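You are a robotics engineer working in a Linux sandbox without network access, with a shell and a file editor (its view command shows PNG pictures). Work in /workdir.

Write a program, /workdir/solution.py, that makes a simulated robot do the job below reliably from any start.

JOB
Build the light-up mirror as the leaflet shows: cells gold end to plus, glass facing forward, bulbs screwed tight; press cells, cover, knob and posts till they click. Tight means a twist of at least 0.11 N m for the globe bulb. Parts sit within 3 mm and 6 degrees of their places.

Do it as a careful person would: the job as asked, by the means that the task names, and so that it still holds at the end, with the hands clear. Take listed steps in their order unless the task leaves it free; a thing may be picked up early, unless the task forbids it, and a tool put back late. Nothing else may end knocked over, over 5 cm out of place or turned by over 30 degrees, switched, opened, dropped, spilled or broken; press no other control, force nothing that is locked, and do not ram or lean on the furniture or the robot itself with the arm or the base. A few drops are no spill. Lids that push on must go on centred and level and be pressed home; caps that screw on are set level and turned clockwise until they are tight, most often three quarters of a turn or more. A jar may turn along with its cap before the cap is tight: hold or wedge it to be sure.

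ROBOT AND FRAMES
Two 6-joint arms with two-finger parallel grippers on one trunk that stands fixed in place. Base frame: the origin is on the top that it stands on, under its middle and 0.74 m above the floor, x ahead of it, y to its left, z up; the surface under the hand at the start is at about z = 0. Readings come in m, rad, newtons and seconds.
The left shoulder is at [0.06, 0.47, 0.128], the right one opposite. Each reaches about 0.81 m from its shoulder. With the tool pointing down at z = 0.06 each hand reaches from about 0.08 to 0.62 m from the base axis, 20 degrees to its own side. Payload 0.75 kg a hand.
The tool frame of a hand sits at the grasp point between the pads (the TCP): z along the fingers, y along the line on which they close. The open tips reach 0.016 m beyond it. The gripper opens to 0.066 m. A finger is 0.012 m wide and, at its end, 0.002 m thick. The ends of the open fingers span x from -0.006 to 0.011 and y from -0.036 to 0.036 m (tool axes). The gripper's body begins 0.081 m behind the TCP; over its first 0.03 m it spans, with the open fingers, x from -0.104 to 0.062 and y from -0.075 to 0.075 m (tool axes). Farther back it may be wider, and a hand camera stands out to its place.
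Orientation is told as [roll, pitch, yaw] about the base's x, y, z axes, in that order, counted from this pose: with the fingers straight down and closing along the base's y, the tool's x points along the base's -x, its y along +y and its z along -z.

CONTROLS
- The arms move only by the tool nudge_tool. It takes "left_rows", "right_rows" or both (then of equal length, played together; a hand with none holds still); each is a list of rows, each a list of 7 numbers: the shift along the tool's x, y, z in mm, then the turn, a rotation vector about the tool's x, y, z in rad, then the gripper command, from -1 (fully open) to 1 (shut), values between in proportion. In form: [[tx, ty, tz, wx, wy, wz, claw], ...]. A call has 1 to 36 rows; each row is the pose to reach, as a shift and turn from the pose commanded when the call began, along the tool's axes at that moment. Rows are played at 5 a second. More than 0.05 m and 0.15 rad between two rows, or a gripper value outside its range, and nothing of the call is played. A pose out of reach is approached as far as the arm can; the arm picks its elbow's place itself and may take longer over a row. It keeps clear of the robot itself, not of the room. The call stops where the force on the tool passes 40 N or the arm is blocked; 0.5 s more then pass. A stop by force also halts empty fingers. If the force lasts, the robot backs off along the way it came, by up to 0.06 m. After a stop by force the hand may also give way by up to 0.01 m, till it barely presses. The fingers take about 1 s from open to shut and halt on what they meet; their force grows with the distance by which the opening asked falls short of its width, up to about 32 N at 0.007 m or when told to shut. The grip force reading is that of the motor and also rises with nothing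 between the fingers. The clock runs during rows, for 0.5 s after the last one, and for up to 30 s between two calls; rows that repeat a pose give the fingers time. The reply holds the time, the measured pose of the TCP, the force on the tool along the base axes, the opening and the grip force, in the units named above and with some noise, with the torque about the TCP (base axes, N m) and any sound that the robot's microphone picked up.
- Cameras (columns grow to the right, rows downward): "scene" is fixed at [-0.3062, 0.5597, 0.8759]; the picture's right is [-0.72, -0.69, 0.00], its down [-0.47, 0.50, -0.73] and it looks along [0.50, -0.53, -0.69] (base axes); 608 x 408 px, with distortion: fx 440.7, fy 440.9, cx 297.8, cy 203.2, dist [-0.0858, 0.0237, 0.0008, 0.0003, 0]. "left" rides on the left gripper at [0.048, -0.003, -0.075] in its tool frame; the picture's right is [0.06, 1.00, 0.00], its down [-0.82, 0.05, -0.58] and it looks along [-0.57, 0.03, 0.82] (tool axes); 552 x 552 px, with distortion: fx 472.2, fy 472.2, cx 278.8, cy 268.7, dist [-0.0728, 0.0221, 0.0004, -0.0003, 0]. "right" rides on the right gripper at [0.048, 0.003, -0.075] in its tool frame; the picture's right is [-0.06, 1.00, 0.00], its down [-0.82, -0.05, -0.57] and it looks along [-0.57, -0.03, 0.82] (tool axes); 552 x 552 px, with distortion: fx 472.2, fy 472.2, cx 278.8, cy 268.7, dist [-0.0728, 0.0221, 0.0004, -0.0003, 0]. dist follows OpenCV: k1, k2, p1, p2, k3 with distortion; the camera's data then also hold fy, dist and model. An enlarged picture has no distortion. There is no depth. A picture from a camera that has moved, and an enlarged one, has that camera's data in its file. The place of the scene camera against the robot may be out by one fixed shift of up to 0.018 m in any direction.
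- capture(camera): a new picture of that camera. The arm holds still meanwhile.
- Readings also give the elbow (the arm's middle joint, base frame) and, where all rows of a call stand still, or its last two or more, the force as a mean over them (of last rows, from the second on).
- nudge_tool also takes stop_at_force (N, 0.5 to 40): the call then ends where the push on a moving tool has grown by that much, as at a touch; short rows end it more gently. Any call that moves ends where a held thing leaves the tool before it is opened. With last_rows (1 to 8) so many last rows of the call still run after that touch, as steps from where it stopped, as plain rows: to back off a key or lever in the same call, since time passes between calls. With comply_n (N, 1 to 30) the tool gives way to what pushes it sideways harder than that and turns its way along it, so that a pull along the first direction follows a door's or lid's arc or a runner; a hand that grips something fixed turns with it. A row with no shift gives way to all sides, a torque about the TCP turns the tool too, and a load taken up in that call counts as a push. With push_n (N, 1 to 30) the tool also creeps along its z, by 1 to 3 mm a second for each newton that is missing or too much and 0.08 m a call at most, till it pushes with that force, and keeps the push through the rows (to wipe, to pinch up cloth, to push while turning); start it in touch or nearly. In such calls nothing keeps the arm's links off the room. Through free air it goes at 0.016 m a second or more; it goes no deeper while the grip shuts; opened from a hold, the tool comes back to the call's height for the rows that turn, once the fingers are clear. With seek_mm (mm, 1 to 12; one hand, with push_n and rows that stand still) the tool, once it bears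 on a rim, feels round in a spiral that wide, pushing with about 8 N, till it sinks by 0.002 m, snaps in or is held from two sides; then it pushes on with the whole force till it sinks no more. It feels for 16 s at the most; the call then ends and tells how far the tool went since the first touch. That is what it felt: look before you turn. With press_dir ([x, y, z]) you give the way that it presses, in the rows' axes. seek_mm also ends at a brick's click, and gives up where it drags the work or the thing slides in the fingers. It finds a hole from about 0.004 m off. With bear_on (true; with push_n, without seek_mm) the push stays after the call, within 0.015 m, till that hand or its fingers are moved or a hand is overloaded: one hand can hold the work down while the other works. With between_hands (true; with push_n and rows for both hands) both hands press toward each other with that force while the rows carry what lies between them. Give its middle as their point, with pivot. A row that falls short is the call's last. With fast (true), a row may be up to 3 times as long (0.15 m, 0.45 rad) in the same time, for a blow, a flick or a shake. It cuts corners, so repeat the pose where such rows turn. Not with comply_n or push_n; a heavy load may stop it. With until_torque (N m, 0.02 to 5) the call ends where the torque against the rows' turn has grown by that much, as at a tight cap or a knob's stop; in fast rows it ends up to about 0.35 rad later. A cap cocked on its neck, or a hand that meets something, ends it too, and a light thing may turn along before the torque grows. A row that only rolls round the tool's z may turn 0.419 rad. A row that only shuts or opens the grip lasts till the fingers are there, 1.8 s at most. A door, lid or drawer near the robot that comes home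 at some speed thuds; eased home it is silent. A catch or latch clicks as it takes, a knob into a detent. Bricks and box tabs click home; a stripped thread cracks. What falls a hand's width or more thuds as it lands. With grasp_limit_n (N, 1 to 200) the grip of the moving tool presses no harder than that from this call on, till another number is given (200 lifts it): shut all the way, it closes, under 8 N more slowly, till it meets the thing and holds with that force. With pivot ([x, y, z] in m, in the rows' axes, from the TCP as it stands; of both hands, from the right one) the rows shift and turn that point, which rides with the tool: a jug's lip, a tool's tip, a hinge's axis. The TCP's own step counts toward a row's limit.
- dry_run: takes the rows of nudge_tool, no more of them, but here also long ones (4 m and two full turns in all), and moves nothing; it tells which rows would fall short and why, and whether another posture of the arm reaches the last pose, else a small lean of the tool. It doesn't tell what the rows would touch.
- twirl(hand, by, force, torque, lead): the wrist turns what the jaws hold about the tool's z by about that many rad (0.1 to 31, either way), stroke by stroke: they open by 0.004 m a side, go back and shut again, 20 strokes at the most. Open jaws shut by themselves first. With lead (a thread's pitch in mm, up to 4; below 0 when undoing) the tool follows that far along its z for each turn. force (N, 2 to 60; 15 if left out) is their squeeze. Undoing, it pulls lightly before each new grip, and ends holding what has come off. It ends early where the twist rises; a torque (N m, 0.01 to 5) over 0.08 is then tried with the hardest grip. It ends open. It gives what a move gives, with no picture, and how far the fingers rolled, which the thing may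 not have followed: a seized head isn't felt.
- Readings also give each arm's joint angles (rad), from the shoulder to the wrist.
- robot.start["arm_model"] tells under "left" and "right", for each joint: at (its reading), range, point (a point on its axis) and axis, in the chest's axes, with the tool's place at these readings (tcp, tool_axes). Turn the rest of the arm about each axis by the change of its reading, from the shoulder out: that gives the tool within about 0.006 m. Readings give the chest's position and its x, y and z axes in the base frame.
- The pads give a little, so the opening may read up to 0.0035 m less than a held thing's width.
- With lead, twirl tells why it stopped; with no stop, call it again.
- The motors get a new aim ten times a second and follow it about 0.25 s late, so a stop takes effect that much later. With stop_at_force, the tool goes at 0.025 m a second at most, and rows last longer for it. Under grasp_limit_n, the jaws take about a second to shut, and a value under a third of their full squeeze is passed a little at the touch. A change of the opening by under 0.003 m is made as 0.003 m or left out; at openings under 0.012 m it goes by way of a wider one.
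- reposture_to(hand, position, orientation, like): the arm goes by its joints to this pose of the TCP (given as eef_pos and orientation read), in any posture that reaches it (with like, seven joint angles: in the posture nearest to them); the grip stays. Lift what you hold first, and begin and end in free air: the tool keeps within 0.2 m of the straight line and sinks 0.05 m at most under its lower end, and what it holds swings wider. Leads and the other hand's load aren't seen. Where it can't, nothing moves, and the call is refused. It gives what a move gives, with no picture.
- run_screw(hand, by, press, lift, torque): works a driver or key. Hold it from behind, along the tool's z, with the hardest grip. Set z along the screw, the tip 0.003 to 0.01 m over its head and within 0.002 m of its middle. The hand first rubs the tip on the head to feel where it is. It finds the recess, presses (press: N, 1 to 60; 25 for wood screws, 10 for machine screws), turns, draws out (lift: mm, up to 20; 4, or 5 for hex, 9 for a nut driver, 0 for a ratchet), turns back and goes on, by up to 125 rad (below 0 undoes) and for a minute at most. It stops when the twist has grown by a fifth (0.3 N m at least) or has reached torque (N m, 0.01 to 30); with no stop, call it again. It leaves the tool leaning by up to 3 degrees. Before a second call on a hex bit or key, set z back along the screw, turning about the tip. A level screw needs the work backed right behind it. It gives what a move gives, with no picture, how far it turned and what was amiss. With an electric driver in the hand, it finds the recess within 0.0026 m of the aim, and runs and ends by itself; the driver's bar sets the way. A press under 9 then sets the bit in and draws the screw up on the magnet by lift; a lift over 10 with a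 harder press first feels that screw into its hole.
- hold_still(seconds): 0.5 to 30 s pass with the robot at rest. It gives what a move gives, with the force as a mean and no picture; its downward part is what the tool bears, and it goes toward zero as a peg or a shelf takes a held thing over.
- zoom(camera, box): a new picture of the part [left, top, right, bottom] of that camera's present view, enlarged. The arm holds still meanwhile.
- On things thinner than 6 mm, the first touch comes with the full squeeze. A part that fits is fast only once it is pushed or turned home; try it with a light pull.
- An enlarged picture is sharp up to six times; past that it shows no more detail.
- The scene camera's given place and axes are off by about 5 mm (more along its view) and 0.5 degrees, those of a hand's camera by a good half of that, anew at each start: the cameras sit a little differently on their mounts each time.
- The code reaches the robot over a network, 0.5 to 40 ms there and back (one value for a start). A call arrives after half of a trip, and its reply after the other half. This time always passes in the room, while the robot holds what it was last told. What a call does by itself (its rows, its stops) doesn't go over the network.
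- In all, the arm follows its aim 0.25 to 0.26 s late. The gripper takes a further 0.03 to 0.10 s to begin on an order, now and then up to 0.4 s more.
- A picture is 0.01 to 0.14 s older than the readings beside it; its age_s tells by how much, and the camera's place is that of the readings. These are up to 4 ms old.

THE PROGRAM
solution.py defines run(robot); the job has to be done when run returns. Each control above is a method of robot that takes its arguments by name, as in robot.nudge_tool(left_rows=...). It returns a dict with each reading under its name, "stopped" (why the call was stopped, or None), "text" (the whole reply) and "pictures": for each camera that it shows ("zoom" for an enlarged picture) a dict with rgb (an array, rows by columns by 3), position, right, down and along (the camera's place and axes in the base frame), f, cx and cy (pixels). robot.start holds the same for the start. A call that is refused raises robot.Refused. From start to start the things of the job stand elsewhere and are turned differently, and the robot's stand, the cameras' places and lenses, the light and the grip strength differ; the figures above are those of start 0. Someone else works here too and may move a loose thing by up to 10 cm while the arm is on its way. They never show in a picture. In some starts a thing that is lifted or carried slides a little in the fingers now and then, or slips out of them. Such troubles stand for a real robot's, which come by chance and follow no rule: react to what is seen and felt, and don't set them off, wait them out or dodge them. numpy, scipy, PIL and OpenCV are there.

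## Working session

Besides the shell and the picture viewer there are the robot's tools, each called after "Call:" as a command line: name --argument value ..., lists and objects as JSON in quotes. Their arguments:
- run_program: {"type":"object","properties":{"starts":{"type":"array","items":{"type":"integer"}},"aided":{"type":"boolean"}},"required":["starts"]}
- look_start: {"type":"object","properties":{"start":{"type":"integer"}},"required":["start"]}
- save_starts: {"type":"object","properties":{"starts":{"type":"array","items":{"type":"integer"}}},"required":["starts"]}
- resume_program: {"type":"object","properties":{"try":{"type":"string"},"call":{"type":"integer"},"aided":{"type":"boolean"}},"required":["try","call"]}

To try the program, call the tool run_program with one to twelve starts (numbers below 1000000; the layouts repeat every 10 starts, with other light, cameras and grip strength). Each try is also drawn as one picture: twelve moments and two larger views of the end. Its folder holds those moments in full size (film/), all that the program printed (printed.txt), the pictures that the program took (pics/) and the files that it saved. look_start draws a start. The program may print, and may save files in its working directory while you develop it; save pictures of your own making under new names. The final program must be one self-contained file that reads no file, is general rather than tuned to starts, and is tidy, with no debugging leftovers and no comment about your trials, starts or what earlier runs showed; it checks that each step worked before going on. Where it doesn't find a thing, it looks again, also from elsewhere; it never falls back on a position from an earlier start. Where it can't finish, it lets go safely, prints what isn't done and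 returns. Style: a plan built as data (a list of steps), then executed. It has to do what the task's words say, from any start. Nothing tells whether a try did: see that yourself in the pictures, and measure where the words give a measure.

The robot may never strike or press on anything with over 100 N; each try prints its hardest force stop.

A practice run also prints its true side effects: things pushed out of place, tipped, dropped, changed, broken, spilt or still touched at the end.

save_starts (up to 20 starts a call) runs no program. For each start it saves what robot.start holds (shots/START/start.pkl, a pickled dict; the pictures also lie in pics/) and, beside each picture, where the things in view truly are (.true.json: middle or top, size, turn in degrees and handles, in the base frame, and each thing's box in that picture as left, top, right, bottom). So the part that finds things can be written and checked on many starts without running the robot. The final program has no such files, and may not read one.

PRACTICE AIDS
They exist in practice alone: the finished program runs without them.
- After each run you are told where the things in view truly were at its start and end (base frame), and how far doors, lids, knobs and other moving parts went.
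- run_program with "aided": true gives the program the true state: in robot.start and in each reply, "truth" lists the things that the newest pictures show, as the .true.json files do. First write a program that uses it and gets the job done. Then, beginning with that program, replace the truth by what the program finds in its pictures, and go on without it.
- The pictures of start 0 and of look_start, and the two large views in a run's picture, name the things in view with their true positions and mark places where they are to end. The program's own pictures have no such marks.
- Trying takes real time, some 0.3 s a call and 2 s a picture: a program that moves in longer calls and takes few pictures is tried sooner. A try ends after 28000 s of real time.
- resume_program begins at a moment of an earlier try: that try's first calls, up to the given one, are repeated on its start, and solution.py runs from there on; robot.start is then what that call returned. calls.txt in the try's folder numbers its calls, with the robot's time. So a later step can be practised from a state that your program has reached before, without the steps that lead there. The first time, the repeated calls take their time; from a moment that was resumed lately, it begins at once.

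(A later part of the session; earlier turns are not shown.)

```bash
cd /workdir && cat src/s1_core.py
```

```text
"""Builds the light-up mirror with two arms.

One Kalman filter holds the errors of arms and cameras and the place of every part. It is corrected
by fitting the parts' outlines to pictures. The job is a list of steps (PLAN); for each, one hand
fetches and fits the part while the other hand's camera watches. Lengths are in mm, angles in rad.
"""
from collections import defaultdict
from contextlib import suppress
from dataclasses import dataclass
from functools import partial
from itertools import chain, product

import cv2
import numpy as np
from scipy.spatial import ConvexHull
from scipy.spatial.distance import cdist

DEG = np.pi / 180
X, Y, Z = np.eye(3)
norm = np.linalg.norm


class Trouble(Exception):
    """A step did not go as it should."""


class NoWay(Trouble):
    """An arm cannot get to where it should."""


# ---------------------------------------------------------------- rigid motions

def pose(place=(0, 0, 0), turn=(0, 0, 0)):
    """The 4 x 4 pose with this place and rotation vector."""
    m = np.eye(4)
    m[:3, :3] = cv2.Rodrigues(np.array(turn, float))[0]
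    m[:3, 3] = place
    return m


def turned(axis, angle):
    return pose(turn=axis * angle)


def raised(m, height):
    return pose(Z * height) @ m


def frame(x, y, z, place):
    """The pose with about these axes."""
    u, _, v = np.linalg.svd(np.c_[x, y, z])
    m = pose(place)
    m[:3, :3] = u @ v
    return m


def inverse(m):
    out = np.eye(4)
    out[:3, :3] = m[:3, :3].T
    out[:3, 3] = -m[:3, :3].T @ m[:3, 3]
    return out


def apply(m, points):
    return np.asarray(points, float) @ m[:3, :3].T + m[:3, 3]


def rotation_vector(m):
    return cv2.Rodrigues(np.ascontiguousarray(m[:3, :3]))[0].ravel()


def unit(v):
    return v / norm(v)


def adjoint(m):
    """Takes a small (shift, turn) in the axes of m to the same motion about the world's origin."""
    x, y, z = m[:3, 3]
    out = np.zeros((6, 6))
    out[:3, :3] = out[3:, 3:] = m[:3, :3]
    out[:3, 3:] = np.array([[0, -z, y], [z, 0, -x], [-y, x, 0]]) @ m[:3, :3]
    return out


def spread(shift, turn):
    """Six standard deviations from a shift in mm and a turn in degrees (one or three of each)."""
    return np.r_[np.ones(3) * shift, np.ones(3) * turn * DEG]


# ---------------------------------------------------------------- shapes

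class Solid:
    """A convex body that hides what lies behind it, except through the openings in its top."""

    def __init__(self, corners, openings=()):
        self.corners = np.array(corners, float)
        self.faces = np.unique(ConvexHull(self.corners).equations.round(6), axis=0)
        self.openings = np.array(openings, float).reshape(-1, 4)

    def gap(self, point):
        return (self.faces[:, :3] @ point + self.faces[:, 3]).max()

    def hides(self, eye, points):
        at_eye = self.faces[:, :3] @ eye + self.faces[:, 3] + 0.35
        rate = (points - eye) @ self.faces[:, :3].T
        crossing = -at_eye / np.where(abs(rate) < 1e-9, 1e-9, rate)
        enter = np.where(rate < -1e-9, crossing, 0).max(1).clip(0)
        leave = np.where(rate < -1e-9, 1, crossing).min(1).clip(None, 1)
        hidden = enter < leave
        entry = eye + enter[:, None] * (points - eye)
        for opening in self.openings:
            within = [(abs(p[:, :2] - opening[:2]) < opening[2:] + 0.2).all(1) for p in (entry, points)]
            hidden &= ~(within[0] & within[1])
        return hidden


def unhidden(eye, points, bodies):
    """Which points no body hides from eye. A body is a pose with a list of solids."""
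    free = np.ones(len(points), bool)
    for place, solids in bodies:
        to_body = inverse(place)
        own_eye, ends = apply(to_body, eye), apply(to_body, points)
        for solid in solids:
            free[free] = ~solid.hides(own_eye, ends[free])
    return free


def corners(low, high):
    return [(x, y, z) for x in (low[0], high[0]) for y in (low[1], high[1]) for z in (low[2], high[2])]


def circle(centre, radius, axis, count):
    """Points on a circle, and its direction at each."""
    u = unit(np.cross(axis, X if abs(axis[0]) < 0.7 else Y))
    v = np.cross(axis, u)
    a = np.linspace(0, 2 * np.pi, count, endpoint=False)[:, None]
    return centre + radius * (np.cos(a) * u + np.sin(a) * v), np.cos(a) * v - np.sin(a) * u


class Shape:
    """What a thing shows to a camera: edges, round outlines, coloured spots and solids."""

    def __init__(self, step=1.5, rests=((0, 0, 0),)):
        self.step, self.rests = step, rests     # rests: the ways in which it may lie, as turns in degrees
        self.edges, self.rods, self.balls, self.solids, self.spots = [], [], [], [], {}

    def _along(self, a, b):
        count = max(2, int(norm(b - a) / self.step + 0.37))
        return a + (np.arange(count)[:, None] + 0.5) / count * (b - a)

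    def line(self, a, b):
        a, b = np.array(a, float), np.array(b, float)
        points = self._along(a, b)
        self.edges.append((points, np.tile(unit(b - a), (len(points), 1))))

    def rectangle(self, centre, half_x, half_y, trim=1.0):
        x, y, z = centre
        for k in (1, -1):
            self.line((x + k * half_x, y - half_y + trim, z), (x + k * half_x, y + half_y - trim, z))
            self.line((x - half_x + trim, y + k * half_y, z), (x + half_x - trim, y + k * half_y, z))

    def ring(self, centre, radius, axis=Z):
        self.edges.append(circle(centre, radius, axis, max(16, int(6 * radius / self.step))))

    def rod(self, a, b, radius):
        """The outline of a cylinder, or of a rounded edge."""
        a, b = np.array(a, float), np.array(b, float)
        self.rods.append((self._along(a, b), unit(b - a), radius))

    def ball(self, centre, radius):
        self.balls.append((np.array(centre, float), radius))
        bands = [circle(centre + Z * radius * np.sin(a), radius * np.cos(a), Z, 12)[0]
                 for a in np.linspace(-1.3, 1.3, 7)]
        self.solids.append(Solid(np.vstack(bands)))

    def cylinder(self, a, b, radius):
        """The outline and the solid of a cylinder, without its rims."""
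        axis = unit(np.subtract(b, a))
        self.rod(a, b, radius)
        self.solids.append(Solid(np.vstack([circle(end, radius, axis, 24)[0] for end in (a, b)])))

    def block(self, low, high, trim=1.0):
        """The twelve edges and the solid of a box."""
        low, high = np.array(low, float), np.array(high, float)
        self.solids.append(Solid(corners(low, high)))
        for start in np.array(corners(low, high)):
            for k, axis in enumerate((X, Y, Z)):
                if start[k] == low[k] and high[k] - low[k] > 2 * trim + 1:
                    self.line(start + axis * trim, start + axis * (high[k] - low[k] - trim))

    def paint(self, colour, xs, ys, zs):
        points = np.stack(np.meshgrid(xs, ys, zs), -1).reshape(-1, 3)
        self.spots[colour] = np.vstack([self.spots.get(colour, np.zeros((0, 3))), points])

    def outline(self, eye):
        """Points on all edges and on the outlines as seen from eye, with their directions."""
        parts = list(self.edges)
        for points, axis, radius in self.rods:
            to_eye = eye - points[0] - axis * ((eye - points[0]) @ axis)
            sine = min(1.0, radius / norm(to_eye))
            across = np.cross(axis, unit(to_eye)) * np.sqrt(1 - sine ** 2)
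            for k in (1, -1):
                parts.append((points + radius * (sine * unit(to_eye) + k * across), np.tile(axis, (len(points), 1))))
        for centre, radius in self.balls:
            to_eye, sine = unit(eye - centre), radius / norm(eye - centre)
            parts.append(circle(centre + to_eye * radius * sine, radius * np.sqrt(1 - sine ** 2), to_eye, 72))
        return np.vstack([p for p, _ in parts]), np.vstack([d for _, d in parts])

    def corners(self):
        return np.vstack([solid.corners for solid in self.solids])

    def middle(self):
        return (self.corners().min(0) + self.corners().max(0)) / 2


# ---------------------------------------------------------------- pictures

# Each colour as (red against green, yellow against blue), in logarithms, and how far it may stray.
COLOURS = {"pink": (0.27, 0.13, 0.08, 0.11), "wood": (0.14, 0.26, 0.06, 0.10), "gold": (0.19, 0.50, 0.11, 0.24),
           "blue": (-0.20, -0.40, 0.24, 0.30), "white": (0.04, 0.09, 0.06, 0.10)}


class Picture:
    """An undistorted picture, as brightness and two colour contrasts."""

    def __init__(self, camera, shot):
        self.camera, self.rgb = camera, shot["rgb"]
        self.focal, self.centre = shot["f"], np.array([shot["cx"], shot["cy"]])
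        self.size = np.array(self.rgb.shape[1::-1])
        red, green, blue = cv2.split(np.log(cv2.GaussianBlur(self.rgb.astype(np.float32), (0, 0), 0.7) + 25))
        self.layers = np.dstack([(red + green + blue) / 3, red - green, (red + green) / 2 - blue])
        grain = np.median(norm(self.layers[:, 2:] - self.layers[:, :-2], axis=2)) / 2
        self.faint = max(0.008, 2.2 * float(grain))

    def project(self, points):
        return points[..., :2] / points[..., 2:].clip(1) * self.focal + self.centre

    def shows(self, pixels):
        return ((pixels > 4) & (pixels < self.size - 5)).all(-1)

    def sample(self, pixels):
        pixels = pixels.astype(np.float32)
        return cv2.remap(self.layers, pixels[..., 0], pixels[..., 1], cv2.INTER_LINEAR, None, cv2.BORDER_REPLICATE)

    def edges(self, pixels, normals, reach):
        """The offsets and strengths of the four strongest edges along each normal."""
        steps = np.arange(-reach - 2, reach + 3, dtype=float)
        lines = pixels[:, None] + steps[:, None] * normals[:, None]
        along = normals[:, None, ::-1] * (-1, 1)
        profile = sum(self.sample(lines + k * along) for k in (-1.5, 0, 1.5)) / 3
        slope = norm(profile[:, 2:] - profile[:, :-2], axis=2) / 2
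        a, b, c = slope[:, :-2], slope[:, 1:-1], slope[:, 2:]
        peaks = np.where((b > a) & (b >= c) & (b > self.faint), b, 0)
        best = np.arange(len(pixels))[:, None], np.argsort(-peaks, 1)[:, :4]
        between = (a - c)[best] / np.minimum(2 * (a - 2 * b + c)[best], -1e-9) * (peaks[best] > 0)
        return steps[2:-2][best[1]] + between, peaks[best].clip(0, 0.07)

    def edge_maps(self, slack):
        """For eight directions: how well an edge across it lies within slack pixels."""
        smooth = cv2.GaussianBlur(self.layers, (0, 0), 0.8)
        right, down = cv2.Sobel(smooth, -1, 1, 0) / 8, cv2.Sobel(smooth, -1, 0, 1) / 8
        disc = cv2.getStructuringElement(cv2.MORPH_ELLIPSE, (2 * int(slack / 2 + 0.5) + 1,) * 2)
        maps = []
        for angle in np.arange(8) * np.pi / 8:
            c, s = np.float32([np.cos(angle), np.sin(angle)])
            across = norm(right * c + down * s, axis=2) - norm(down * c - right * s, axis=2)
            maps.append(cv2.GaussianBlur(cv2.dilate((across / 0.025).clip(0, 1), disc), (0, 0), 0.5 + slack / 3))
        return np.array(maps)

    def colour_map(self, colour):
        *middle, stray_red, stray_yellow = COLOURS[colour]
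        contrast = cv2.GaussianBlur(self.layers, (0, 0), 1.5)
        miss = norm((contrast[..., 1:] - middle) / (stray_red, stray_yellow), axis=2)
        return (1.8 - miss).clip(0, 1) * (contrast[..., 0] > np.log(55))


# ---------------------------------------------------------------- what is believed about the world

SLIDE = spread((1, 1, 0.15), (0.15, 0.15, 1))      # a small slide along the x-y plane


class Belief:
    """Mean and covariance of the errors of all links, six numbers for each."""

    def __init__(self):
        self.mean, self.cov = np.zeros(0), np.zeros((0, 0))


class Link:
    """An uncertain pose in a chain of frames."""

    def __init__(self, belief, anchor, deviation):
        self.belief, self.at = belief, slice(len(belief.mean), len(belief.mean) + 6)
        belief.mean, belief.cov = np.pad(belief.mean, (0, 6)), np.pad(belief.cov, (0, 6))
        self.reset(anchor, deviation)

    @property
    def error(self):
        return self.belief.mean[self.at]

    def reset(self, anchor, deviation):
        self.anchor = anchor
        self.fade(0, deviation)

    def fade(self, keep, deviation):
        """Keeps only that share of what is known about this link."""
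        self.belief.mean[self.at] *= keep
        self.belief.cov[self.at] *= keep
        self.belief.cov[:, self.at] *= keep
        self.loosen(deviation * np.sqrt(1 - keep ** 2))

    def loosen(self, deviation, axes=np.eye(4)):
        self.belief.cov[self.at, self.at] += adjoint(axes) * deviation ** 2 @ adjoint(axes).T

    def after(self, parent):
        """Pose and Jacobian (world motion per error) of the frame that this link hangs on parent."""
        start, jacobian = parent.locate() if parent else (np.eye(4), np.zeros((6, len(self.belief.mean))))
        end = start @ self.anchor @ pose(self.error[:3], self.error[3:])
        jacobian[:, self.at] = adjoint(end)
        return end, jacobian


class Thing:
    """Something that stands on the table (parent None), in another thing or in a hand."""

    def __init__(self, belief, name, shape, parent=None, place=np.eye(4), deviation=spread(0, 0)):
        self.name, self.shape, self.parent = name, shape, parent
        self.link = Link(belief, place, deviation)
        self.known = False

    def locate(self):
        return self.link.after(self.parent)

    @property
    def pose(self):
        return self.locate()[0]

    @property
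    def middle(self):
        return apply(self.pose, self.shape.middle())

    def hang(self, parent, world_pose, deviation, axes=None):
        self.parent = parent
        self.link.reset(inverse(parent.pose) @ world_pose if parent else world_pose, np.zeros(6))
        self.loosen(deviation, axes)

    def loosen(self, deviation, axes=None):
        """Allows for a motion along and about these axes of the world, or else along and about its own."""
        self.link.loosen(deviation, np.eye(4) if axes is None else inverse(self.pose) @ axes)


class Camera(Thing):
    def __init__(self, belief, name, shot, parent, parent_pose, deviation):
        place = frame(shot["right"], shot["down"], shot["along"], np.array(shot["position"]) * 1000)
        super().__init__(belief, name, None, parent, inverse(parent_pose) @ place, deviation)
        self.focal, self.centre = shot["f"], np.array([shot["cx"], shot["cy"]])
        self.size = np.array(shot["rgb"].shape[1::-1])


@dataclass
class Sight:
    """How well a picture bears out a thing's believed pose."""
    length: float = 0.0     # pixels of outline in view
    edges: float = 0.0      # the share of them that lies on edges
    colour: float = 1.0     # the share of its coloured spots that have their colour

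    @property
    def quality(self):
        return self.edges * (0.4 + 0.6 * self.colour)

    @property
    def good(self):
        return self.length > 40 and self.edges > (0.42 if self.colour > 0.4 else 0.72)


class Vision:
< truncated 25 characters > corrects the belief by them."""

    def __init__(self, cell):
        self.cell, self.belief, self.arms, self.things = cell, cell.belief, cell.arms, cell.things

    def snap(self, camera, focus=None, span=None):
        """A picture of the whole view, or of about span mm round the point focus."""
        low, high = np.zeros(2), camera.size
        if focus is not None:
            point = apply(inverse(camera.pose), focus)
            share = np.clip(span * camera.focal / max(point[2], 1) / camera.size.min(), 0.2, 1)
            middle = point[:2] / max(point[2], 1) * camera.focal + camera.centre
            size = np.round(camera.size * share)
            low = np.clip(np.round(middle - size / 2), 0, camera.size - size)
            high = low + size
        self.cell.come_to_rest()
        reply = self.cell.call("zoom", camera=camera.name, box=[int(v) for v in (*low, *high)])
        return Picture(camera, reply["pictures"]["zoom"])

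    def _in_view(self, picture, thing, place, point_sets):
        """For each set of points of a thing at that place: which are in the picture and not hidden."""
        camera = picture.camera.pose
        points = apply(place, np.vstack(point_sets))
        local = apply(inverse(camera), points)
        free = (local[:, 2] > 30) & picture.shows(picture.project(local))
        bodies = [(place if t is thing else t.pose, t.shape.solids) for t in self.things if t.known or t is thing]
        bodies += [body for arm in self.arms if thing in self.things for body in arm.bodies(picture.camera)]
        free[free] = unhidden(camera[:3, 3], points[free], bodies)
        return np.split(free, np.cumsum([len(s) for s in point_sets])[:-1])

    def _visible(self, picture, thing, place):
        """Masks of the visible points of a thing's outline and of each of its colours."""
        points, _ = thing.shape.outline(apply(inverse(place), picture.camera.pose[:3, 3]))
        outline, *spots = self._in_view(picture, thing, place, [points, *thing.shape.spots.values()])
        return outline, dict(zip(thing.shape.spots, spots))

    @staticmethod
    def _trace(picture, thing, place, mask):
        """World points, pixels, normals and pixel lengths of the masked points of an outline."""
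        camera = picture.camera.pose
        points, directions = thing.shape.outline(apply(inverse(place), camera[:3, 3]))
        to_camera = inverse(camera) @ place
        pixels = picture.project(apply(to_camera, points[mask]))
        along = picture.project(apply(to_camera, points[mask] + 0.1 * directions[mask])) - pixels
        length = norm(along, axis=1) + 1e-9
        normals = along[:, ::-1] * (-1, 1) / length[:, None]
        return apply(place, points[mask]), pixels, normals, length * 10 * thing.shape.step

    @staticmethod
    def _gradient(picture, points, normals):
        """Pixels that each world point moves along its normal, per world motion."""
        camera = picture.camera.pose
        local = apply(inverse(camera), points)
        pull = np.c_[normals, -(normals * local[:, :2]).sum(1) / local[:, 2]] * picture.focal / local[:, 2:]
        pull = pull @ camera[:3, :3].T
        return np.c_[pull, np.cross(points, pull)]

    def _solve(self, picture, prior, terms):
        """One step of the iterated filter. Returns the covariance that goes with the new mean."""
        count = len(prior)
        total, pull = np.zeros((count, count)), np.zeros(count)
        for thing, points, gradient, misses, weights in terms:
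            relative = thing.locate()[1] - picture.camera.locate()[1]
            information = gradient.T @ (gradient * weights[:, None])
            to_world = adjoint(pose(points.mean(0)))
            floor = to_world @ np.diag(spread(0.08, 0.08) ** 2) @ to_world.T
            temper = np.linalg.inv(np.eye(6) + information @ floor)
            total += relative.T @ temper @ information @ relative
            pull += relative.T @ temper @ gradient.T @ (weights * misses)
        cov = np.linalg.solve(np.eye(count) + self.belief.cov @ total, self.belief.cov)
        self.belief.mean = prior + cov @ (pull + total @ (self.belief.mean - prior))
        return (cov + cov.T) / 2

    def _align(self, picture, things, prior, widest):
        """Draws the outlines onto the picture's edges, within an ever narrower band."""
        cov, masks, bands = self.belief.cov, {}, {}
        for turn in range(9):
            terms = []
            for thing in things:
                place, jacobian = thing.locate()
                if turn in (0, 4):
                    masks[thing] = self._visible(picture, thing, place)[0]
                if masks[thing].sum() < 8:
                    continue
                points, pixels, normals, lengths = self._trace(picture, thing, place, masks[thing])
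                gradient = self._gradient(picture, points, normals)
                if thing not in bands:
                    relative = jacobian - picture.camera.locate()[1]
                    doubt = (gradient @ (relative @ self.belief.cov @ relative.T) * gradient).sum(1)
                    bands[thing] = np.clip(1.3 * np.sqrt(doubt.mean()), 1.5, widest)
                band = bands[thing] ** max(0, 1 - turn / 7)
                offsets, strengths = picture.edges(pixels, normals, int(2.5 * band) + 1)
                shares = strengths * np.exp(-0.5 * (offsets / band) ** 2)
                trust = shares.sum(1) / (shares.sum(1) + 0.01)
                misses = (shares * offsets).sum(1) / (shares.sum(1) + 1e-12)
                terms.append((thing, points, gradient, misses, trust * (lengths / 4).clip(0, 1) / (4 * band ** 2)))
            cov = self._solve(picture, prior, terms)
        return cov

    def judge(self, picture, thing):
        place = thing.pose
        outline, spots = self._visible(picture, thing, place)
        if outline.sum() < 8:
            return Sight()
        _, pixels, normals, lengths = self._trace(picture, thing, place, outline)
        offsets, strengths = picture.edges(pixels, normals, 2)
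        slack = max(1.3, 0.4 * np.percentile(lengths, 80) / thing.shape.step)
        hits = ((abs(offsets) < slack) & (strengths > 0)).any(1)
        to_camera, matches = inverse(picture.camera.pose) @ place, []
        for colour, mask in spots.items():
            if mask.any():
                column, row = picture.project(apply(to_camera, thing.shape.spots[colour][mask])).astype(int).T
                matches += list(picture.colour_map(colour)[row, column])
        return Sight(lengths.sum(), lengths @ hits / lengths.sum(), np.mean(matches) if len(matches) > 3 else 1.0)

    def fit(self, picture, things=None, start=None, widest=14):
        """Corrects the belief by the things that the picture bears out, and tells how well it shows each."""
        things = [t for t in things or self.things if t.known]
        prior, sights = self.belief.mean.copy(), {}
        things = [t for t in things if self._visible(picture, t, t.pose)[0].sum() >= 8]
        while things:
            self.belief.mean = (prior if start is None else start).copy()
            cov = self._align(picture, things, prior, widest)
            sights.update({t: self.judge(picture, t) for t in things})
            if all(sights[t].good for t in things):
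                self.belief.cov = cov
                break
            things = [t for t in things if sights[t].good]
            self.belief.mean = prior.copy()
        return defaultdict(Sight, sights)

    def look(self, camera, focus=None, span=None):
        return self.fit(self.snap(camera, focus, span))

    def search(self, picture, things, plane, reach, angles, step):
        """The likeliest motions of a group of things along the x-y plane of the frame plane."""
        to_camera = inverse(picture.camera.pose)
        slack = step * picture.focal / max(apply(to_camera, plane[:3, 3])[2], 60)
        colours = sorted({colour for thing in things for colour in thing.shape.spots})
        maps = np.concatenate([picture.edge_maps(slack), *[picture.colour_map(c)[None] for c in colours]])
        maps = np.pad(maps, ((0, 0), (1, 1), (1, 1)), constant_values=0.3).astype(np.float32)
        grid = [np.arange(-r, r + step / 2, step) for r in np.ones(2) * reach]
        shifts = np.stack(np.meshgrid(*grid, [0]), -1).reshape(-1, 3)
        seen_shifts = np.float32(shifts @ (to_camera @ plane)[:3, :3].T)
        twins = [t.middle for t in self.things if t.name == things[0].name and t.known and t is not things[0]]
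        found, middle = [], things[0].middle
        for angle in angles:
            motion = plane @ turned(Z, angle) @ inverse(plane)
            points, layers, weights = self._probes(picture, things, motion, colours)
            pixels = picture.project(np.float32(apply(to_camera, points)) + seen_shifts[:, None])
            pixels = np.clip(pixels + 1.5, 0, picture.size + 1).astype(int)
            scores = maps[layers, pixels[..., 1], pixels[..., 0]] @ weights
            for twin in twins:
                scores[norm(apply(inverse(plane), [apply(motion, middle), twin]).T @ (1, -1) + shifts, axis=1) < 14] = 0
            for _ in range(2 if len(angles) > 1 else 4):
                best = scores.argmax()
                found.append((scores[best], plane @ pose(shifts[best], Z * angle) @ inverse(plane)))
                scores[norm(shifts - shifts[best], axis=1) < 4 * step] = 0
        return [motion for _, motion in sorted(found, key=lambda item: -item[0])]

    def _probes(self, picture, things, motion, colours):
        """A thinned set of the points that the things would show, each with its map and weight."""
        eye = picture.camera.pose[:3, 3]
        bodies = [(motion @ thing.pose, thing.shape.solids) for thing in things]
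        edges, spots = [], []
        for thing, (place, _) in zip(things, bodies):
            own_eye = apply(inverse(place), eye)
            sets = [thing.shape.outline(own_eye)[0], *thing.shape.spots.values()]
            masks = [unhidden(eye, apply(place, points), bodies) for points in sets]
            points, _, normals, lengths = self._trace(picture, thing, place, masks[0])
            edges.append(np.c_[points, np.round(np.arctan2(*normals.T[::-1]) * 8 / np.pi) % 8, lengths])
            for colour, own, mask in zip(thing.shape.spots, sets[1:], masks[1:]):
                spots.append(np.c_[apply(place, own), np.tile((8 + colours.index(colour), 1), (len(own), 1))][mask])
        probes = []
        for group, count, share in ((edges, 170, 0.65), (spots, 50, 0.35)):
            if sum(map(len, group)):
                group = np.vstack(group)
                group = group[::len(group) // count + 1]
                probes.append(np.c_[group[:, :4], share * group[:, 4] / group[:, 4].sum()])
        probes = np.vstack(probes)
        return probes[:, :3], probes[:, 3].astype(int), probes[:, 4]

    def _mean_for(self, picture, things, motion):
        """The likeliest errors with which the things would appear as if they had made that motion."""
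        prior = self.belief.mean.copy()
        to_camera = inverse(picture.camera.pose) @ motion
        marks = {t: t.shape.corners()[::len(t.shape.corners()) // 16 + 1] for t in things}
        aims = {t: picture.project(apply(to_camera @ t.pose, marks[t])) for t in things}
        for _ in range(4):
            terms = []
            for thing in things:
                points = apply(thing.pose, marks[thing])
                misses = aims[thing] - picture.project(apply(inverse(picture.camera.pose), points))
                points, normals = points.repeat(2, 0), np.tile(np.eye(2), (len(points), 1))
                weights = picture.shows(aims[thing]).repeat(2) / 4.0
                terms.append((thing, points, self._gradient(picture, points, normals), misses.ravel(), weights))
            self._solve(picture, prior, terms)
        mean, self.belief.mean = self.belief.mean, prior
        return mean

    def remember(self, thing):
        """A function that brings back what is believed now, with the present place of thing."""
        mean, cov, anchor, parent = self.belief.mean.copy(), self.belief.cov.copy(), thing.link.anchor, thing.parent

        def bring_back():
            self.belief.mean, self.belief.cov, thing.link.anchor, thing.parent = mean.copy(), cov.copy(), anchor, parent
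        return bring_back

    def acquire(self, picture, things, plane, reach, angles, step, deviation=None, bar=0.0):
        """Searches for a group of things and tells the quality of the match, or 0 if none is above bar.
        With a deviation (in the axes of plane), the first of them is taken to have moved;
        without, the miss is put down to the errors of arm and camera."""
        first, place, was_known = things[0], things[0].pose, [t.known for t in things]
        for thing in things:
            thing.known = True
        undo, results = self.remember(first), []
        tried = [apply(place, first.shape.corners())] if bar else []
        for motion in self.search(picture, things, plane, reach, angles, step):
            marks = apply(motion @ place, first.shape.corners())
            if len(tried) == 4 or any(abs(marks - other).max() < 1.5 * step for other in tried):
                continue
            tried.append(marks)
            if deviation is None:
                sights = self.fit(picture, things, self._mean_for(picture, things, motion), widest=7)
            else:
                first.hang(first.parent, motion @ place, deviation, motion @ plane)
                sights = self.fit(picture, things, widest=7)
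            if sights[first].good:
                quality = np.average([sights[t].quality for t in things], weights=[sights[t].length for t in things])
                results += [(quality, self.remember(first))] if quality > bar else []
            undo()
        if not results:
            for thing, known in zip(things, was_known):
                thing.known = known
        quality, adopt = max(results, key=lambda result: result[0], default=(0, undo))
        adopt()
        return quality

    def follow(self, picture, thing, plane):
        """Fits the picture. If it shows thing poorly, tries whether that has slid along the y of plane,
        and then whether it has moved in that plane in any way."""
        sights = self.fit(picture)
        for enough, reach, angles, doubt in ((0.85, (0, 24), np.zeros(1), 1), (0.68, 20, np.arange(-24, 25, 3) * DEG, 2.5)):
            old, undo = sights[thing], self.remember(thing)
            if old.length < 40 or old.edges > enough:
                break
            self.acquire(picture, [thing], plane, reach, angles, 2, doubt * SLIDE, max(0.5, old.quality + 0.08))
            new = self.judge(picture, thing)
            if new.quality > 0.5 and new.length * (new.edges - 0.3) > 1.2 * old.length * (old.edges - 0.3):
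                sights[thing] = new
            else:
                undo()
        return sights
```

```bash
cd /workdir && cat src/s2_kit.py && cat src/dbg.py && cat dev/t_fake.py && cat /tmp/d.py
```

```text
# ---------------------------------------------------------------- the kit
# A part's frame has the axes of the finished mirror: x to its back, y to the left, z up.

def slab(shape, half_x, half_y, top, rounding, openings=(), bottom=0.3):
    """A plate with rounded corners and softened edges."""
    outline = []
    for k in (1, -1):
        x, y = half_x - rounding - 1, half_y - rounding - 1
        shape.rod((k * (half_x - 1), -y, top - 1), (k * (half_x - 1), y, top - 1), 1)
        shape.rod((-x, k * (half_y - 1), top - 1), (x, k * (half_y - 1), top - 1), 1)
        for j in (1, -1):
            centre = np.array([k * (half_x - rounding), j * (half_y - rounding), 0])
            outline += [centre + rounding * np.array([k * np.cos(a), j * np.sin(a), 0]) for a in np.arange(4) * 30 * DEG]
    shape.rectangle((0, 0, bottom), half_x - 0.2, half_y - 0.2, rounding + 1)
    shape.solids.append(Solid(outline + [p + Z * top for p in outline], openings))


def plinth_shape():
    s = Shape(2.0, ())
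    bay, holes = (-25, 62, 34, 40), [(45, 100, 10.3, 12.3), (45, -100, 10.3, 12.3), (-30, -92, 3.3, 6.3)]
    slab(s, 70, 125, 30, 10, [(x, y, a + 1.5, b + 1.5) for x, y, a, b in [bay] + holes])
    for (x, y, a, b), wide, deep in [(bay, 1, 1)] + [(hole, 1.5, 2) for hole in holes]:
        s.rectangle((x, y, 30 - deep), a, b)
        s.rectangle((x, y, 30), a + wide, b + wide)
    for x in (-40.5, -9.5):
        for side in (0.75, -0.75):
            for k in (1, -1):
                s.line((x + side, 11 + k, 30), (x + side, 11 + 4 * k, 30))
                s.line((x + k, 11 + side, 30), (x + 4 * k, 11 + side, 30))
    s.rod((-30, -30, 32), (-30, -30, 40), 3)
    s.paint("pink", (-64, -45, -15, 20, 64), np.linspace(-116, 0, 6), 30.2)
    s.paint("pink", (-64, 22, 64), np.linspace(20, 116, 5), 30.2)
    return s


def tray_shape(half_x=135, half_y=90, top=22, rounding=5):
    s = Shape(2.5, ())
    slab(s, half_x, half_y, top, rounding)
    s.paint("wood", np.linspace(8 - half_x, half_x - 8, 10), np.linspace(5 - half_y, half_y - 5, 6), top + 0.2)
    return s


def cell_shape(radius=8.9, minus=32.3, band=-14.2, plus=-30.7):
    s = Shape()
    s.cylinder((0, plus, 0), (0, minus, 0), radius)
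    for y, inset in ((minus, 0.3), (band, 0), (plus, 0.3)):
        s.ring((0, y, 0), radius - inset, Y)
    for angle in np.arange(8) * 45 * DEG:
        x, z = 9.1 * np.cos(angle), 9.1 * np.sin(angle)
        s.paint("blue", x, np.linspace(-8, 28, 5), z)
        s.paint("gold", x, (-28, -23, -18), z)
    return s


def cover_shape(under=6.5, top=8.5, grip_x=6, grip_y=15.6, height=22, skirt_x=33.7, skirt_y=39.7, chamfer=1.5):
    s = Shape()
    s.block((-37, -43, under), (37, 43, top), 2)
    s.block((-grip_x, -grip_y, top), (grip_x, grip_y, height), 1.5)
    s.block((-skirt_x, -skirt_y, chamfer), (skirt_x, skirt_y, under + 1), 2)
    s.rectangle((0, 0, 0), skirt_x - chamfer, skirt_y - chamfer)
    s.paint("white", (-30, -18, 18, 30), (-35, -12, 12, 35), top + 0.2)
    return s


def knob_shape(radius=12.85, seam=12, top=16.2, rim=12.2):
    s = Shape(1.2, ((0, 0, 0), (180, 0, 0), (90, 0, 0)))
    s.cylinder((0, 0, 0), (0, 0, 16), radius)
    s.ring((0, 0, 0), radius)
    s.ring((0, 0, seam), radius)
    s.ring((0, 0, top), rim)
    s.paint("gold", (-7, 0, 7), (-7, 0, 7), 17)
    for angle in np.arange(12) * 30 * DEG:
        s.paint("gold", 13.1 * np.cos(angle), 13.1 * np.sin(angle), (3, 6, 9))
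    return s


def post_shape(shoulder=144.1, peg=6, peg_y=6, groove=3.6, mouth=6.15, chamfer=1.55, foot=1.2, seam=23.9, half_x=9.9, half_y=11.9):
    s = Shape(1.8, ((0, 0, 0), (90, 0, 0), (0, 90, 0)))
    s.solids.append(Solid(corners((-half_x, -half_y, foot), (half_x, half_y, shoulder))))
    s.block((-peg, -peg_y, shoulder - 1), (peg, peg_y, 155 - chamfer))
    s.rectangle((0, 0, 155), peg - chamfer, peg_y - chamfer)
    s.rectangle((0, 0, 0), half_x - foot, half_y - foot)
    s.rectangle((0, 0, foot), half_x, half_y)
    s.rectangle((0, 0, seam), half_x, half_y)
    for k in (1, -1):
        for x in (half_x, mouth):
            s.line((k * x, -11, shoulder), (k * x, 11, shoulder))
        for y in (half_y, -half_y):
            s.line((k * half_x, y, 3), (k * half_x, y, shoulder - 1))
            s.line((k * groove, y, 28), (k * groove, y, shoulder - 12))
            s.line((k * mouth, y, shoulder), (k * half_x, y, shoulder))
    return s


def mirror_shape(half_x=2.8, half_y=91.9, height=119):
    s = Shape(2.0)
    s.block((-half_x, -half_y, 0), (half_x, half_y, height))
    return s


def rail_shape(top=30.6, pitch=62, outer=12.4, inner=8.9, half_x=16.05, half_y=122.1, bottom=0.1):
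    s = Shape(2.0)
    slab(s, half_x, half_y, top, 4, bottom=bottom)
    for y in pitch * np.array([-1.5, -0.5, 0.5, 1.5]):
        s.ring((0, y, top + 0.1), outer)
        s.ring((0, y, top + 0.1), inner)
    s.paint("pink", (-10, 10), (-114, -62, 0, 62, 114), top + 0.2)
    s.paint("pink", (-16.1, 16.1), np.linspace(-105, 105, 8), 15)
    return s


def bulb_shape(radius=16.4, neck=9.95, collar=15.4, screw=6.6, inset=0.25):
    s = Shape(1.2, ((74, 0, 0),))
    s.ball((0, 0, 40.5), radius)
    s.cylinder((0, 0, collar + 1), (0, 0, 22), neck)
    s.solids.append(Solid(np.vstack([circle(Z * z, r, Z, 16)[0] for z, r in ((22, neck), (30, 12.6))])))
    s.ring((0, 0, collar), neck - inset)
    s.cylinder((0, 0, 4), (0, 0, collar), screw)
    s.paint("white", (-7, 0, 7), (-7, 0, 7), 40.5 + radius)
    return s


def magnifier_shape(centre=70.2, radius=27.3, half=4.2, glass=24.7, stem_x=2.8, stem_y=5.9):
    s = Shape(1.5, ((0, 90, 0), (0, -90, 0)))
    s.cylinder((-half, 0, centre), (half, 0, centre), radius)
    for x in (half, -half):
        s.ring((x * 0.9, 0, centre), radius - 0.2, X)
    s.ring((-half, 0, centre), glass, X)
    s.block((-stem_x, -stem_y, 0), (stem_x, stem_y, centre - radius + 1))
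    for angle in np.arange(16) * 22.5 * DEG:
        s.paint("gold", 0, 28.2 * np.cos(angle), centre + 28.2 * np.sin(angle))
    return s


def finger_shape(opening):
    """The edges of a hand's fingers that its own camera sees, in the tool frame."""
    s = Shape(0.8)
    for k in (1, -1):
        def point(x, y, z):
            return x, k * (opening / 2 + y), z
        s.line(point(7.7, 0, 14.8), point(-0.5, 0, 14.9))
        s.line(point(-2.2, 0.2, 13.1), point(-23.3, 6.0, -45))
        s.line(point(8.3, 3.45, 13.3), point(14.0, 15.8, -15))
    return s


import pickle, time, os, traceback
np.set_printoptions(precision=2, suppress=True, linewidth=170)
DBG = dict(n=0, tag='', log=[], keep=False, dir='.')
def overlay(vision, picture, sights=None):
    im = picture.rgb[..., ::-1].copy()
    for t in ([t for t in vision.things if t.known] + [t for t in (sights or {}) if t not in vision.things]):
        m = vision._visible(picture, t, t.pose)[0]
        if m.sum() < 2: continue
        px = vision._trace(picture, t, t.pose, m)[1].round().astype(int)
        im[px[:, 1], px[:, 0]] = (0, 255, 0) if sights is None or sights[t].good else (0, 0, 255)
    return im if picture.camera.name == 'scene' else im[::-1, ::-1].copy()
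def said(sights): return ' '.join(f'{t.name[:6]}:{s.length:.0f}/{s.edges:.2f}/{s.colour:.2f}' + ('' if s.good else '!') for t, s in sights.items() if s.length > 0)
def record(vision, picture, sights, what=''):
    DBG['n'] += 1; n = DBG['n']
    ok, jpg = cv2.imencode('.jpg', overlay(vision, picture, sights), [1, 90])
    cam = picture.camera
    DBG['log'].append(dict(n=n, tag=DBG['tag'], what=what, cam=cam.name, over=jpg, raw=cv2.imencode('.png', picture.rgb)[1] if DBG['keep'] else cv2.imencode('.jpg', picture.rgb, [1, 93])[1],
        f=picture.focal, c=picture.centre, pose=cam.pose, text=said(sights or {}),
        things=[(t.name, t.pose, sights[t].good if sights else None, getattr(t.parent, 'name', getattr(t.parent, 'side', None))) for t in vision.things if t.known],
        arms=[(a.pose, a.width, a.joints) for a in vision.arms], truth=DBG.get('last', {}).get('truth'), call=vision.cell.robot.n))
    note(f'  #{n} {cam.name[0]} {what}', said(sights or {}))
_fit, _acq = Vision.fit, Vision.acquire
def fit_(self, picture, things=None, start=None, widest=14):
    s = _fit(self, picture, things, start, widest)
    if not DBG.get('in'): record(self, picture, s)
    return s
def acq_(self, picture, things, *a, **k):
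    DBG['in'] = True; t = time.time()
    r = _acq(self, picture, things, *a, **k); DBG['in'] = False
    if r or not k.get('bar', a[5] if len(a) > 5 else 0): record(self, picture, defaultdict(Sight, {t: self.judge(picture, t) for t in things if t.known}), f'acquire {things[0].name} {r:.2f} {time.time()-t:.0f}s')
    return r
Vision.fit, Vision.acquire = fit_, acq_
_cal = Cell.calibrate
def cal_(self, arm):
    DBG['in'] = True; _cal(self, arm); DBG['in'] = False
Cell.calibrate = cal_
def calsum():
    c = sorted(DBG.pop('cal'), key=lambda r: -r[0]); best = c[0]
    other = next((r for r in c if norm(r[1] - best[1]) > 1.5), c[-1])
    return f"{best[0]:.2f} {best[1].round(1)} x{sum(norm(r[1] - best[1]) < 0.7 for r in c)} next {other[0]:.2f} {other[1].round(1)}"
def show(m): return np.r_[m[:3, 3], rotation_vector(m) / DEG].round(1)
TXT = []
def dump():
    pickle.dump(DBG.get('calls'), open(DBG['dir'] + '/calls.pkl', 'wb'))
    pickle.dump(DBG['log'], open(DBG['dir'] + '/log.pkl', 'wb')); open(DBG['dir'] + '/dbg.txt', 'w').write('\n'.join(TXT) + '\n')
_call = Cell.call
def call_(self, control, **k):
    r = _call(self, control, **k)
    if control != 'zoom': DBG['reply'] = r
    for a in self.arms:
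        if a.side + '_rows' in k and a.command is not None:
            row = k[a.side + '_rows'][-1]; _, piv, ax = a._chain(a.joints); m = a._chain(a.joints)[0]
            J = np.c_[np.cross(ax, m[:3, 3] - piv) / 1000, ax]
            DBG.setdefault('calls', []).append(dict(n=self.robot.n, tag=DBG['tag'], side=a.side, cmd=a._invert(a.command @ pose(row[:3], row[3:6]), a.joints), q=a.joints, aim=a.aim, rows=len(k[a.side + '_rows']),
                tau=J @ np.r_[r[a.side + '_ft_force'], r[a.side + '_wrist_torque']], F=r[a.side + '_ft_force'], J=J))
    odd = {a: b for a, b in r.items() if not any(w in a for w in ('eef', 'orient', 'force', 'torque', 'width', 'joint', 'elbow', 'chest', 'clock', 'text', 'pictures', 'truth', 'arm_model', 'allow', 'so far', 'stopped in')) and b}
    if control == 'zoom': odd = {a: b for a, b in odd.items() if a == 'heard'}
    if odd: note('   !', self.robot.n, control, {a: b for a, b in odd.items() if not a.startswith('stop') or a == 'stopped'})
    return r
Cell.call = call_
_print = print
def note(*a):
    if len(a) == 1 and a[0] is None: return
    s = ' '.join(str(np.round(x, 2)) if isinstance(x, float) else str(x) for x in a); TXT.append(s.replace('array', ''))
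    if DBG.get('echo'): _print(TXT[-1])
def print(*a): note('PRINT', *a); _print(*a)
class Counter:
    def __init__(self, robot, start, n): self.robot, self.start, self.n, self.Refused = robot, start, n, robot.Refused
    def __getattr__(self, name):
        def f(**k):
            self.n += 1
            DBG['last'] = getattr(self.robot, name)(**k)
            return DBG['last']
        return f
ARMKEYS = 'joints aim lag trend command drag opening adrift width'.split()
def save_state(cell, k):
    nodes = cell.things + cell.arms + [cell.table]
    st = {a: b for a, b in cell.robot.start.items() if a != 'pictures'}
    st['pictures'] = {n: {**p, 'rgb': p['rgb'].shape} if not isinstance(p['rgb'], tuple) else p for n, p in cell.robot.start['pictures'].items()}
    DBG.setdefault('states', {})[k] = dict(call=cell.robot.n, start=st, mean=cell.belief.mean.copy(), cov=cell.belief.cov.astype(np.float64).copy(),
        things=[(t.link.anchor.copy(), t.known, nodes.index(t.parent) if t.parent else None) for t in cell.things],
        arms=[{a: np.copy(getattr(arm, a)) if isinstance(getattr(arm, a), np.ndarray) else getattr(arm, a) for a in ARMKEYS} for arm in cell.arms],
        backdrop=[(p, s.corners) for p, s in cell.backdrop])
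    pickle.dump(DBG['states'], open(DBG['dir'] + '/states.pkl', 'wb'))
def restore(cell, S):
    nodes = cell.things + cell.arms + [cell.table]
    cell.belief.mean, cell.belief.cov = S['mean'], S['cov']
    for t, (a, k, p) in zip(cell.things, S['things']): t.link.anchor, t.known, t.parent = a, k, (None if p is None else nodes[p])
    for arm, d in zip(cell.arms, S['arms']): arm.__dict__.update(d)
    cell.backdrop = [(p, Solid(c)) for p, c in S['backdrop']]
STATE = None
def only(robot): return range(17)
_attempt, _bearings, _assign, _run = Fitting.attempt, get_bearings, assign, run
def attempt_(self):
    cell, k = self.cell, DBG['fittings'].index(self)
    if not self.troubles: save_state(cell, k)
    DBG['tag'] = f"{k}{self.part.name}"; note('==', k, self.part.name, self.action, 'call', cell.robot.n, DBG.get('reply', {}).get('clock'))
    _attempt(self)
    if self.done: save_state(cell, k + 1)
    dump()
Fitting.attempt = attempt_
def assign(cell):
    DBG['fittings'] = fs = _assign(cell)
    for k, f in enumerate(fs): f.finished = bool(STATE and k < STATE['k'])
    return [f for k, f in enumerate(fs) if k in only(cell.robot) and not f.finished]
def get_bearings(cell):
    DBG['cell'] = cell
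    if STATE: restore(cell, STATE)
    else: _bearings(cell); note([show(h.pose) for h in cell.holders])
def run(robot):
    t = time.time(); start, n = robot.start, 0
    if STATE:
        start, n = dict(STATE['start']), STATE['call']
        start['pictures'] = {a: {**p, 'rgb': np.zeros(p['rgb'], np.uint8)} for a, p in start['pictures'].items()}
    try: _run(Counter(robot, start, n))
    except Exception as e: TXT.append(traceback.format_exc()); _print('EXC', DBG['tag'], repr(e))
    _print('real', int(time.time() - t), 'pics', DBG['n']); dump()
def tell(job, w):
    arm = job.arm; r = DBG['reply']
    return f"{w} j6 {arm.joints[5]:.2f} T {r[arm.side + '_wrist_torque'][2]} w {arm.width:.1f} {arm.pose[:3, 3] - (job.part.pose @ job.grasp)[:3, 3]}"
# kinematic dry run without pictures: checks reach, routes and grasps
exec(open('dev/t_scene.py').read().split("if __name__")[0])
import json
class Ideal(Fake):
    def __init__(s,n): super().__init__(n);s.state={k:v for k,v in s.start.items()};s.state.update(stopped=None,text='');s.cmd={};s.rows=0
    def _set(s,side,m):
        a=[a for a in s.cell.arms if a.side==side][0];q=a._invert(m,a.joints if a.command is None else a.aim);assert q is not None
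        s.cmd[side]=m;q=q-a.lag;m=a._chain(q)[0];r=(m@FINGERS_DOWN)[:3,:3]
        s.state[side+'_eef_pos']=m[:3,3]/1000;s.state[side+'_orientation']=[np.arctan2(r[2,1],r[2,2]),-np.arcsin(r[2,0]),np.arctan2(r[1,0],r[0,0])];s.state[side+'_joint angles']=np.insert(q,2,0)
    def reposture_to(s,hand,position,orientation,like): s._set(hand,reading({hand+'_eef_pos':position,hand+'_orientation':orientation},hand));return dict(s.state)
    Refused=ValueError
    def hold_still(s,**k): return dict(s.state)
    def twirl(s,**k): return dict(s.state,stopped='tight')
    def nudge_tool(s,**k):
        for side in('left','right'):
            if side+'_rows' in k:
                r=k[side+'_rows'][-1];s.rows+=len(k[side+'_rows'])+2.5;s.state['clock']=s.rows/5
                if side in s.cmd: s._set(side,s.cmd[side]@pose(r[:3],r[3:6]))
                s.state[side+'_width']=max((1-r[6])*.033,s.hold if r[6]==1 else 0)
        return dict(s.state,stopped='torque' if 'until_torque' in k else None)
def only(robot): return range(17)
Cell.calibrate=lambda s,a:None
Vision.snap=lambda s,*a,**k:None
Vision.fit=lambda s,*a,**k:defaultdict(lambda:Sight(100,1,1))
def acq(s,p,things,*a,**k):
    if not things[0].known:
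        t=json.load(open(f'shots/{N}/pics/000_scene.true.json'));t=t if isinstance(t,list) else t['things'];nm={'bulb tray':'bulb holder','frame tray':'frame holder'}.get(things[0].name)
        x=[x for x in t if x['name']==nm]
        things[0].hang(None,pose((x[0]['centre'][0]*1000,x[0]['centre'][1]*1000,0),Z*(x[0]['yaw']+90)*DEG) if x else pose((176,0,0)),FLAT)
    for t in things: t.known=True
    return True
Vision.acquire=acq
Arm.bear_down=lambda s,*a:s.cell.heard.append("snap") if s.opening<1 and not s.cell.contents(s) or np.random.rand()<.5 else None
Vision.follow=lambda s,*a,**k:defaultdict(lambda:Sight(100,1,1))
_ci=Cell.__init__
def ci(s,robot):
    _ci(s,robot);robot.robot.cell=s
    for a in s.arms: s.belief.mean[a.offsets.at]=np.random.default_rng(N+len(a.side)).normal(0,1,6)*np.array([1,1,1,3,3,3])*DEG*ERR
Cell.__init__=ci
_fi=Fitting.attempt
def fi(s): s.cell.robot.robot.hold=s.kind.width/1000;_fi(s)
Fitting.attempt=fi
DBG['dir']='/tmp';ERR=float(sys.argv[1])
for N in map(int,sys.argv[2:]):
    TXT.clear();r=Ideal(N);r.hold=0;run(r);_print(N,r.state['clock'],[' '.join(l.split()[1:3]) for l in TXT if l.startswith('grasp')])
src=open('dev/t_fake.py').read().split("DBG['dir']='/tmp'")[0]; exec(src)
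Arm.bear_down=lambda s,*a:s.cell.heard.append("snap")
_cg=Fitting.choose_grasp
def cg(self):
    if self.part.name=='magnifier':
        cell,kind=self.cell,self.kind; arm=cell.arms[0]
        at_tray = cell.gauge(arm, [self.part], kind.width + 2 * kind.room[0], alone=True)
        at_seat = cell.gauge(arm, [self.part, self.host], kind.width + 4, alone=True)
        for heading in (0,180):
          for lean in (-35,-25,-15,0,15,25,35):
            row=[]
            for sway in (-30,-15,0,15,30):
                grasp = pose(kind.hold, X * sway * DEG) @ pointing((0, 0, 0), heading, lean) @ pose(-PADS)
                js=[arm.solve(raised(self.host.pose@self.seat@grasp,h),margin=.08) for h in (0,64)]; jt=[arm.solve(raised(self.part.pose@grasp,h),margin=.08) for h in (0,45)]
                f=lambda js,g: '  -   ' if any(j is None for j in js) else '%2.0f/%2.0f '%tuple(g(j) for j in js)
                row.append(f(jt,at_tray)+f(js,at_seat)+('e%.1f'%js[1][2] if js[1] is not None else '    '))
            _print(heading,'%3d'%lean,' | '.join(row))
        raise SystemExit
    _cg(self)
Fitting.choose_grasp=cg
DBG['dir']='/tmp';ERR=float(sys.argv[2])
N=int(sys.argv[1]);TXT.clear();r=Ideal(N);r.hold=0;run(r)
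```

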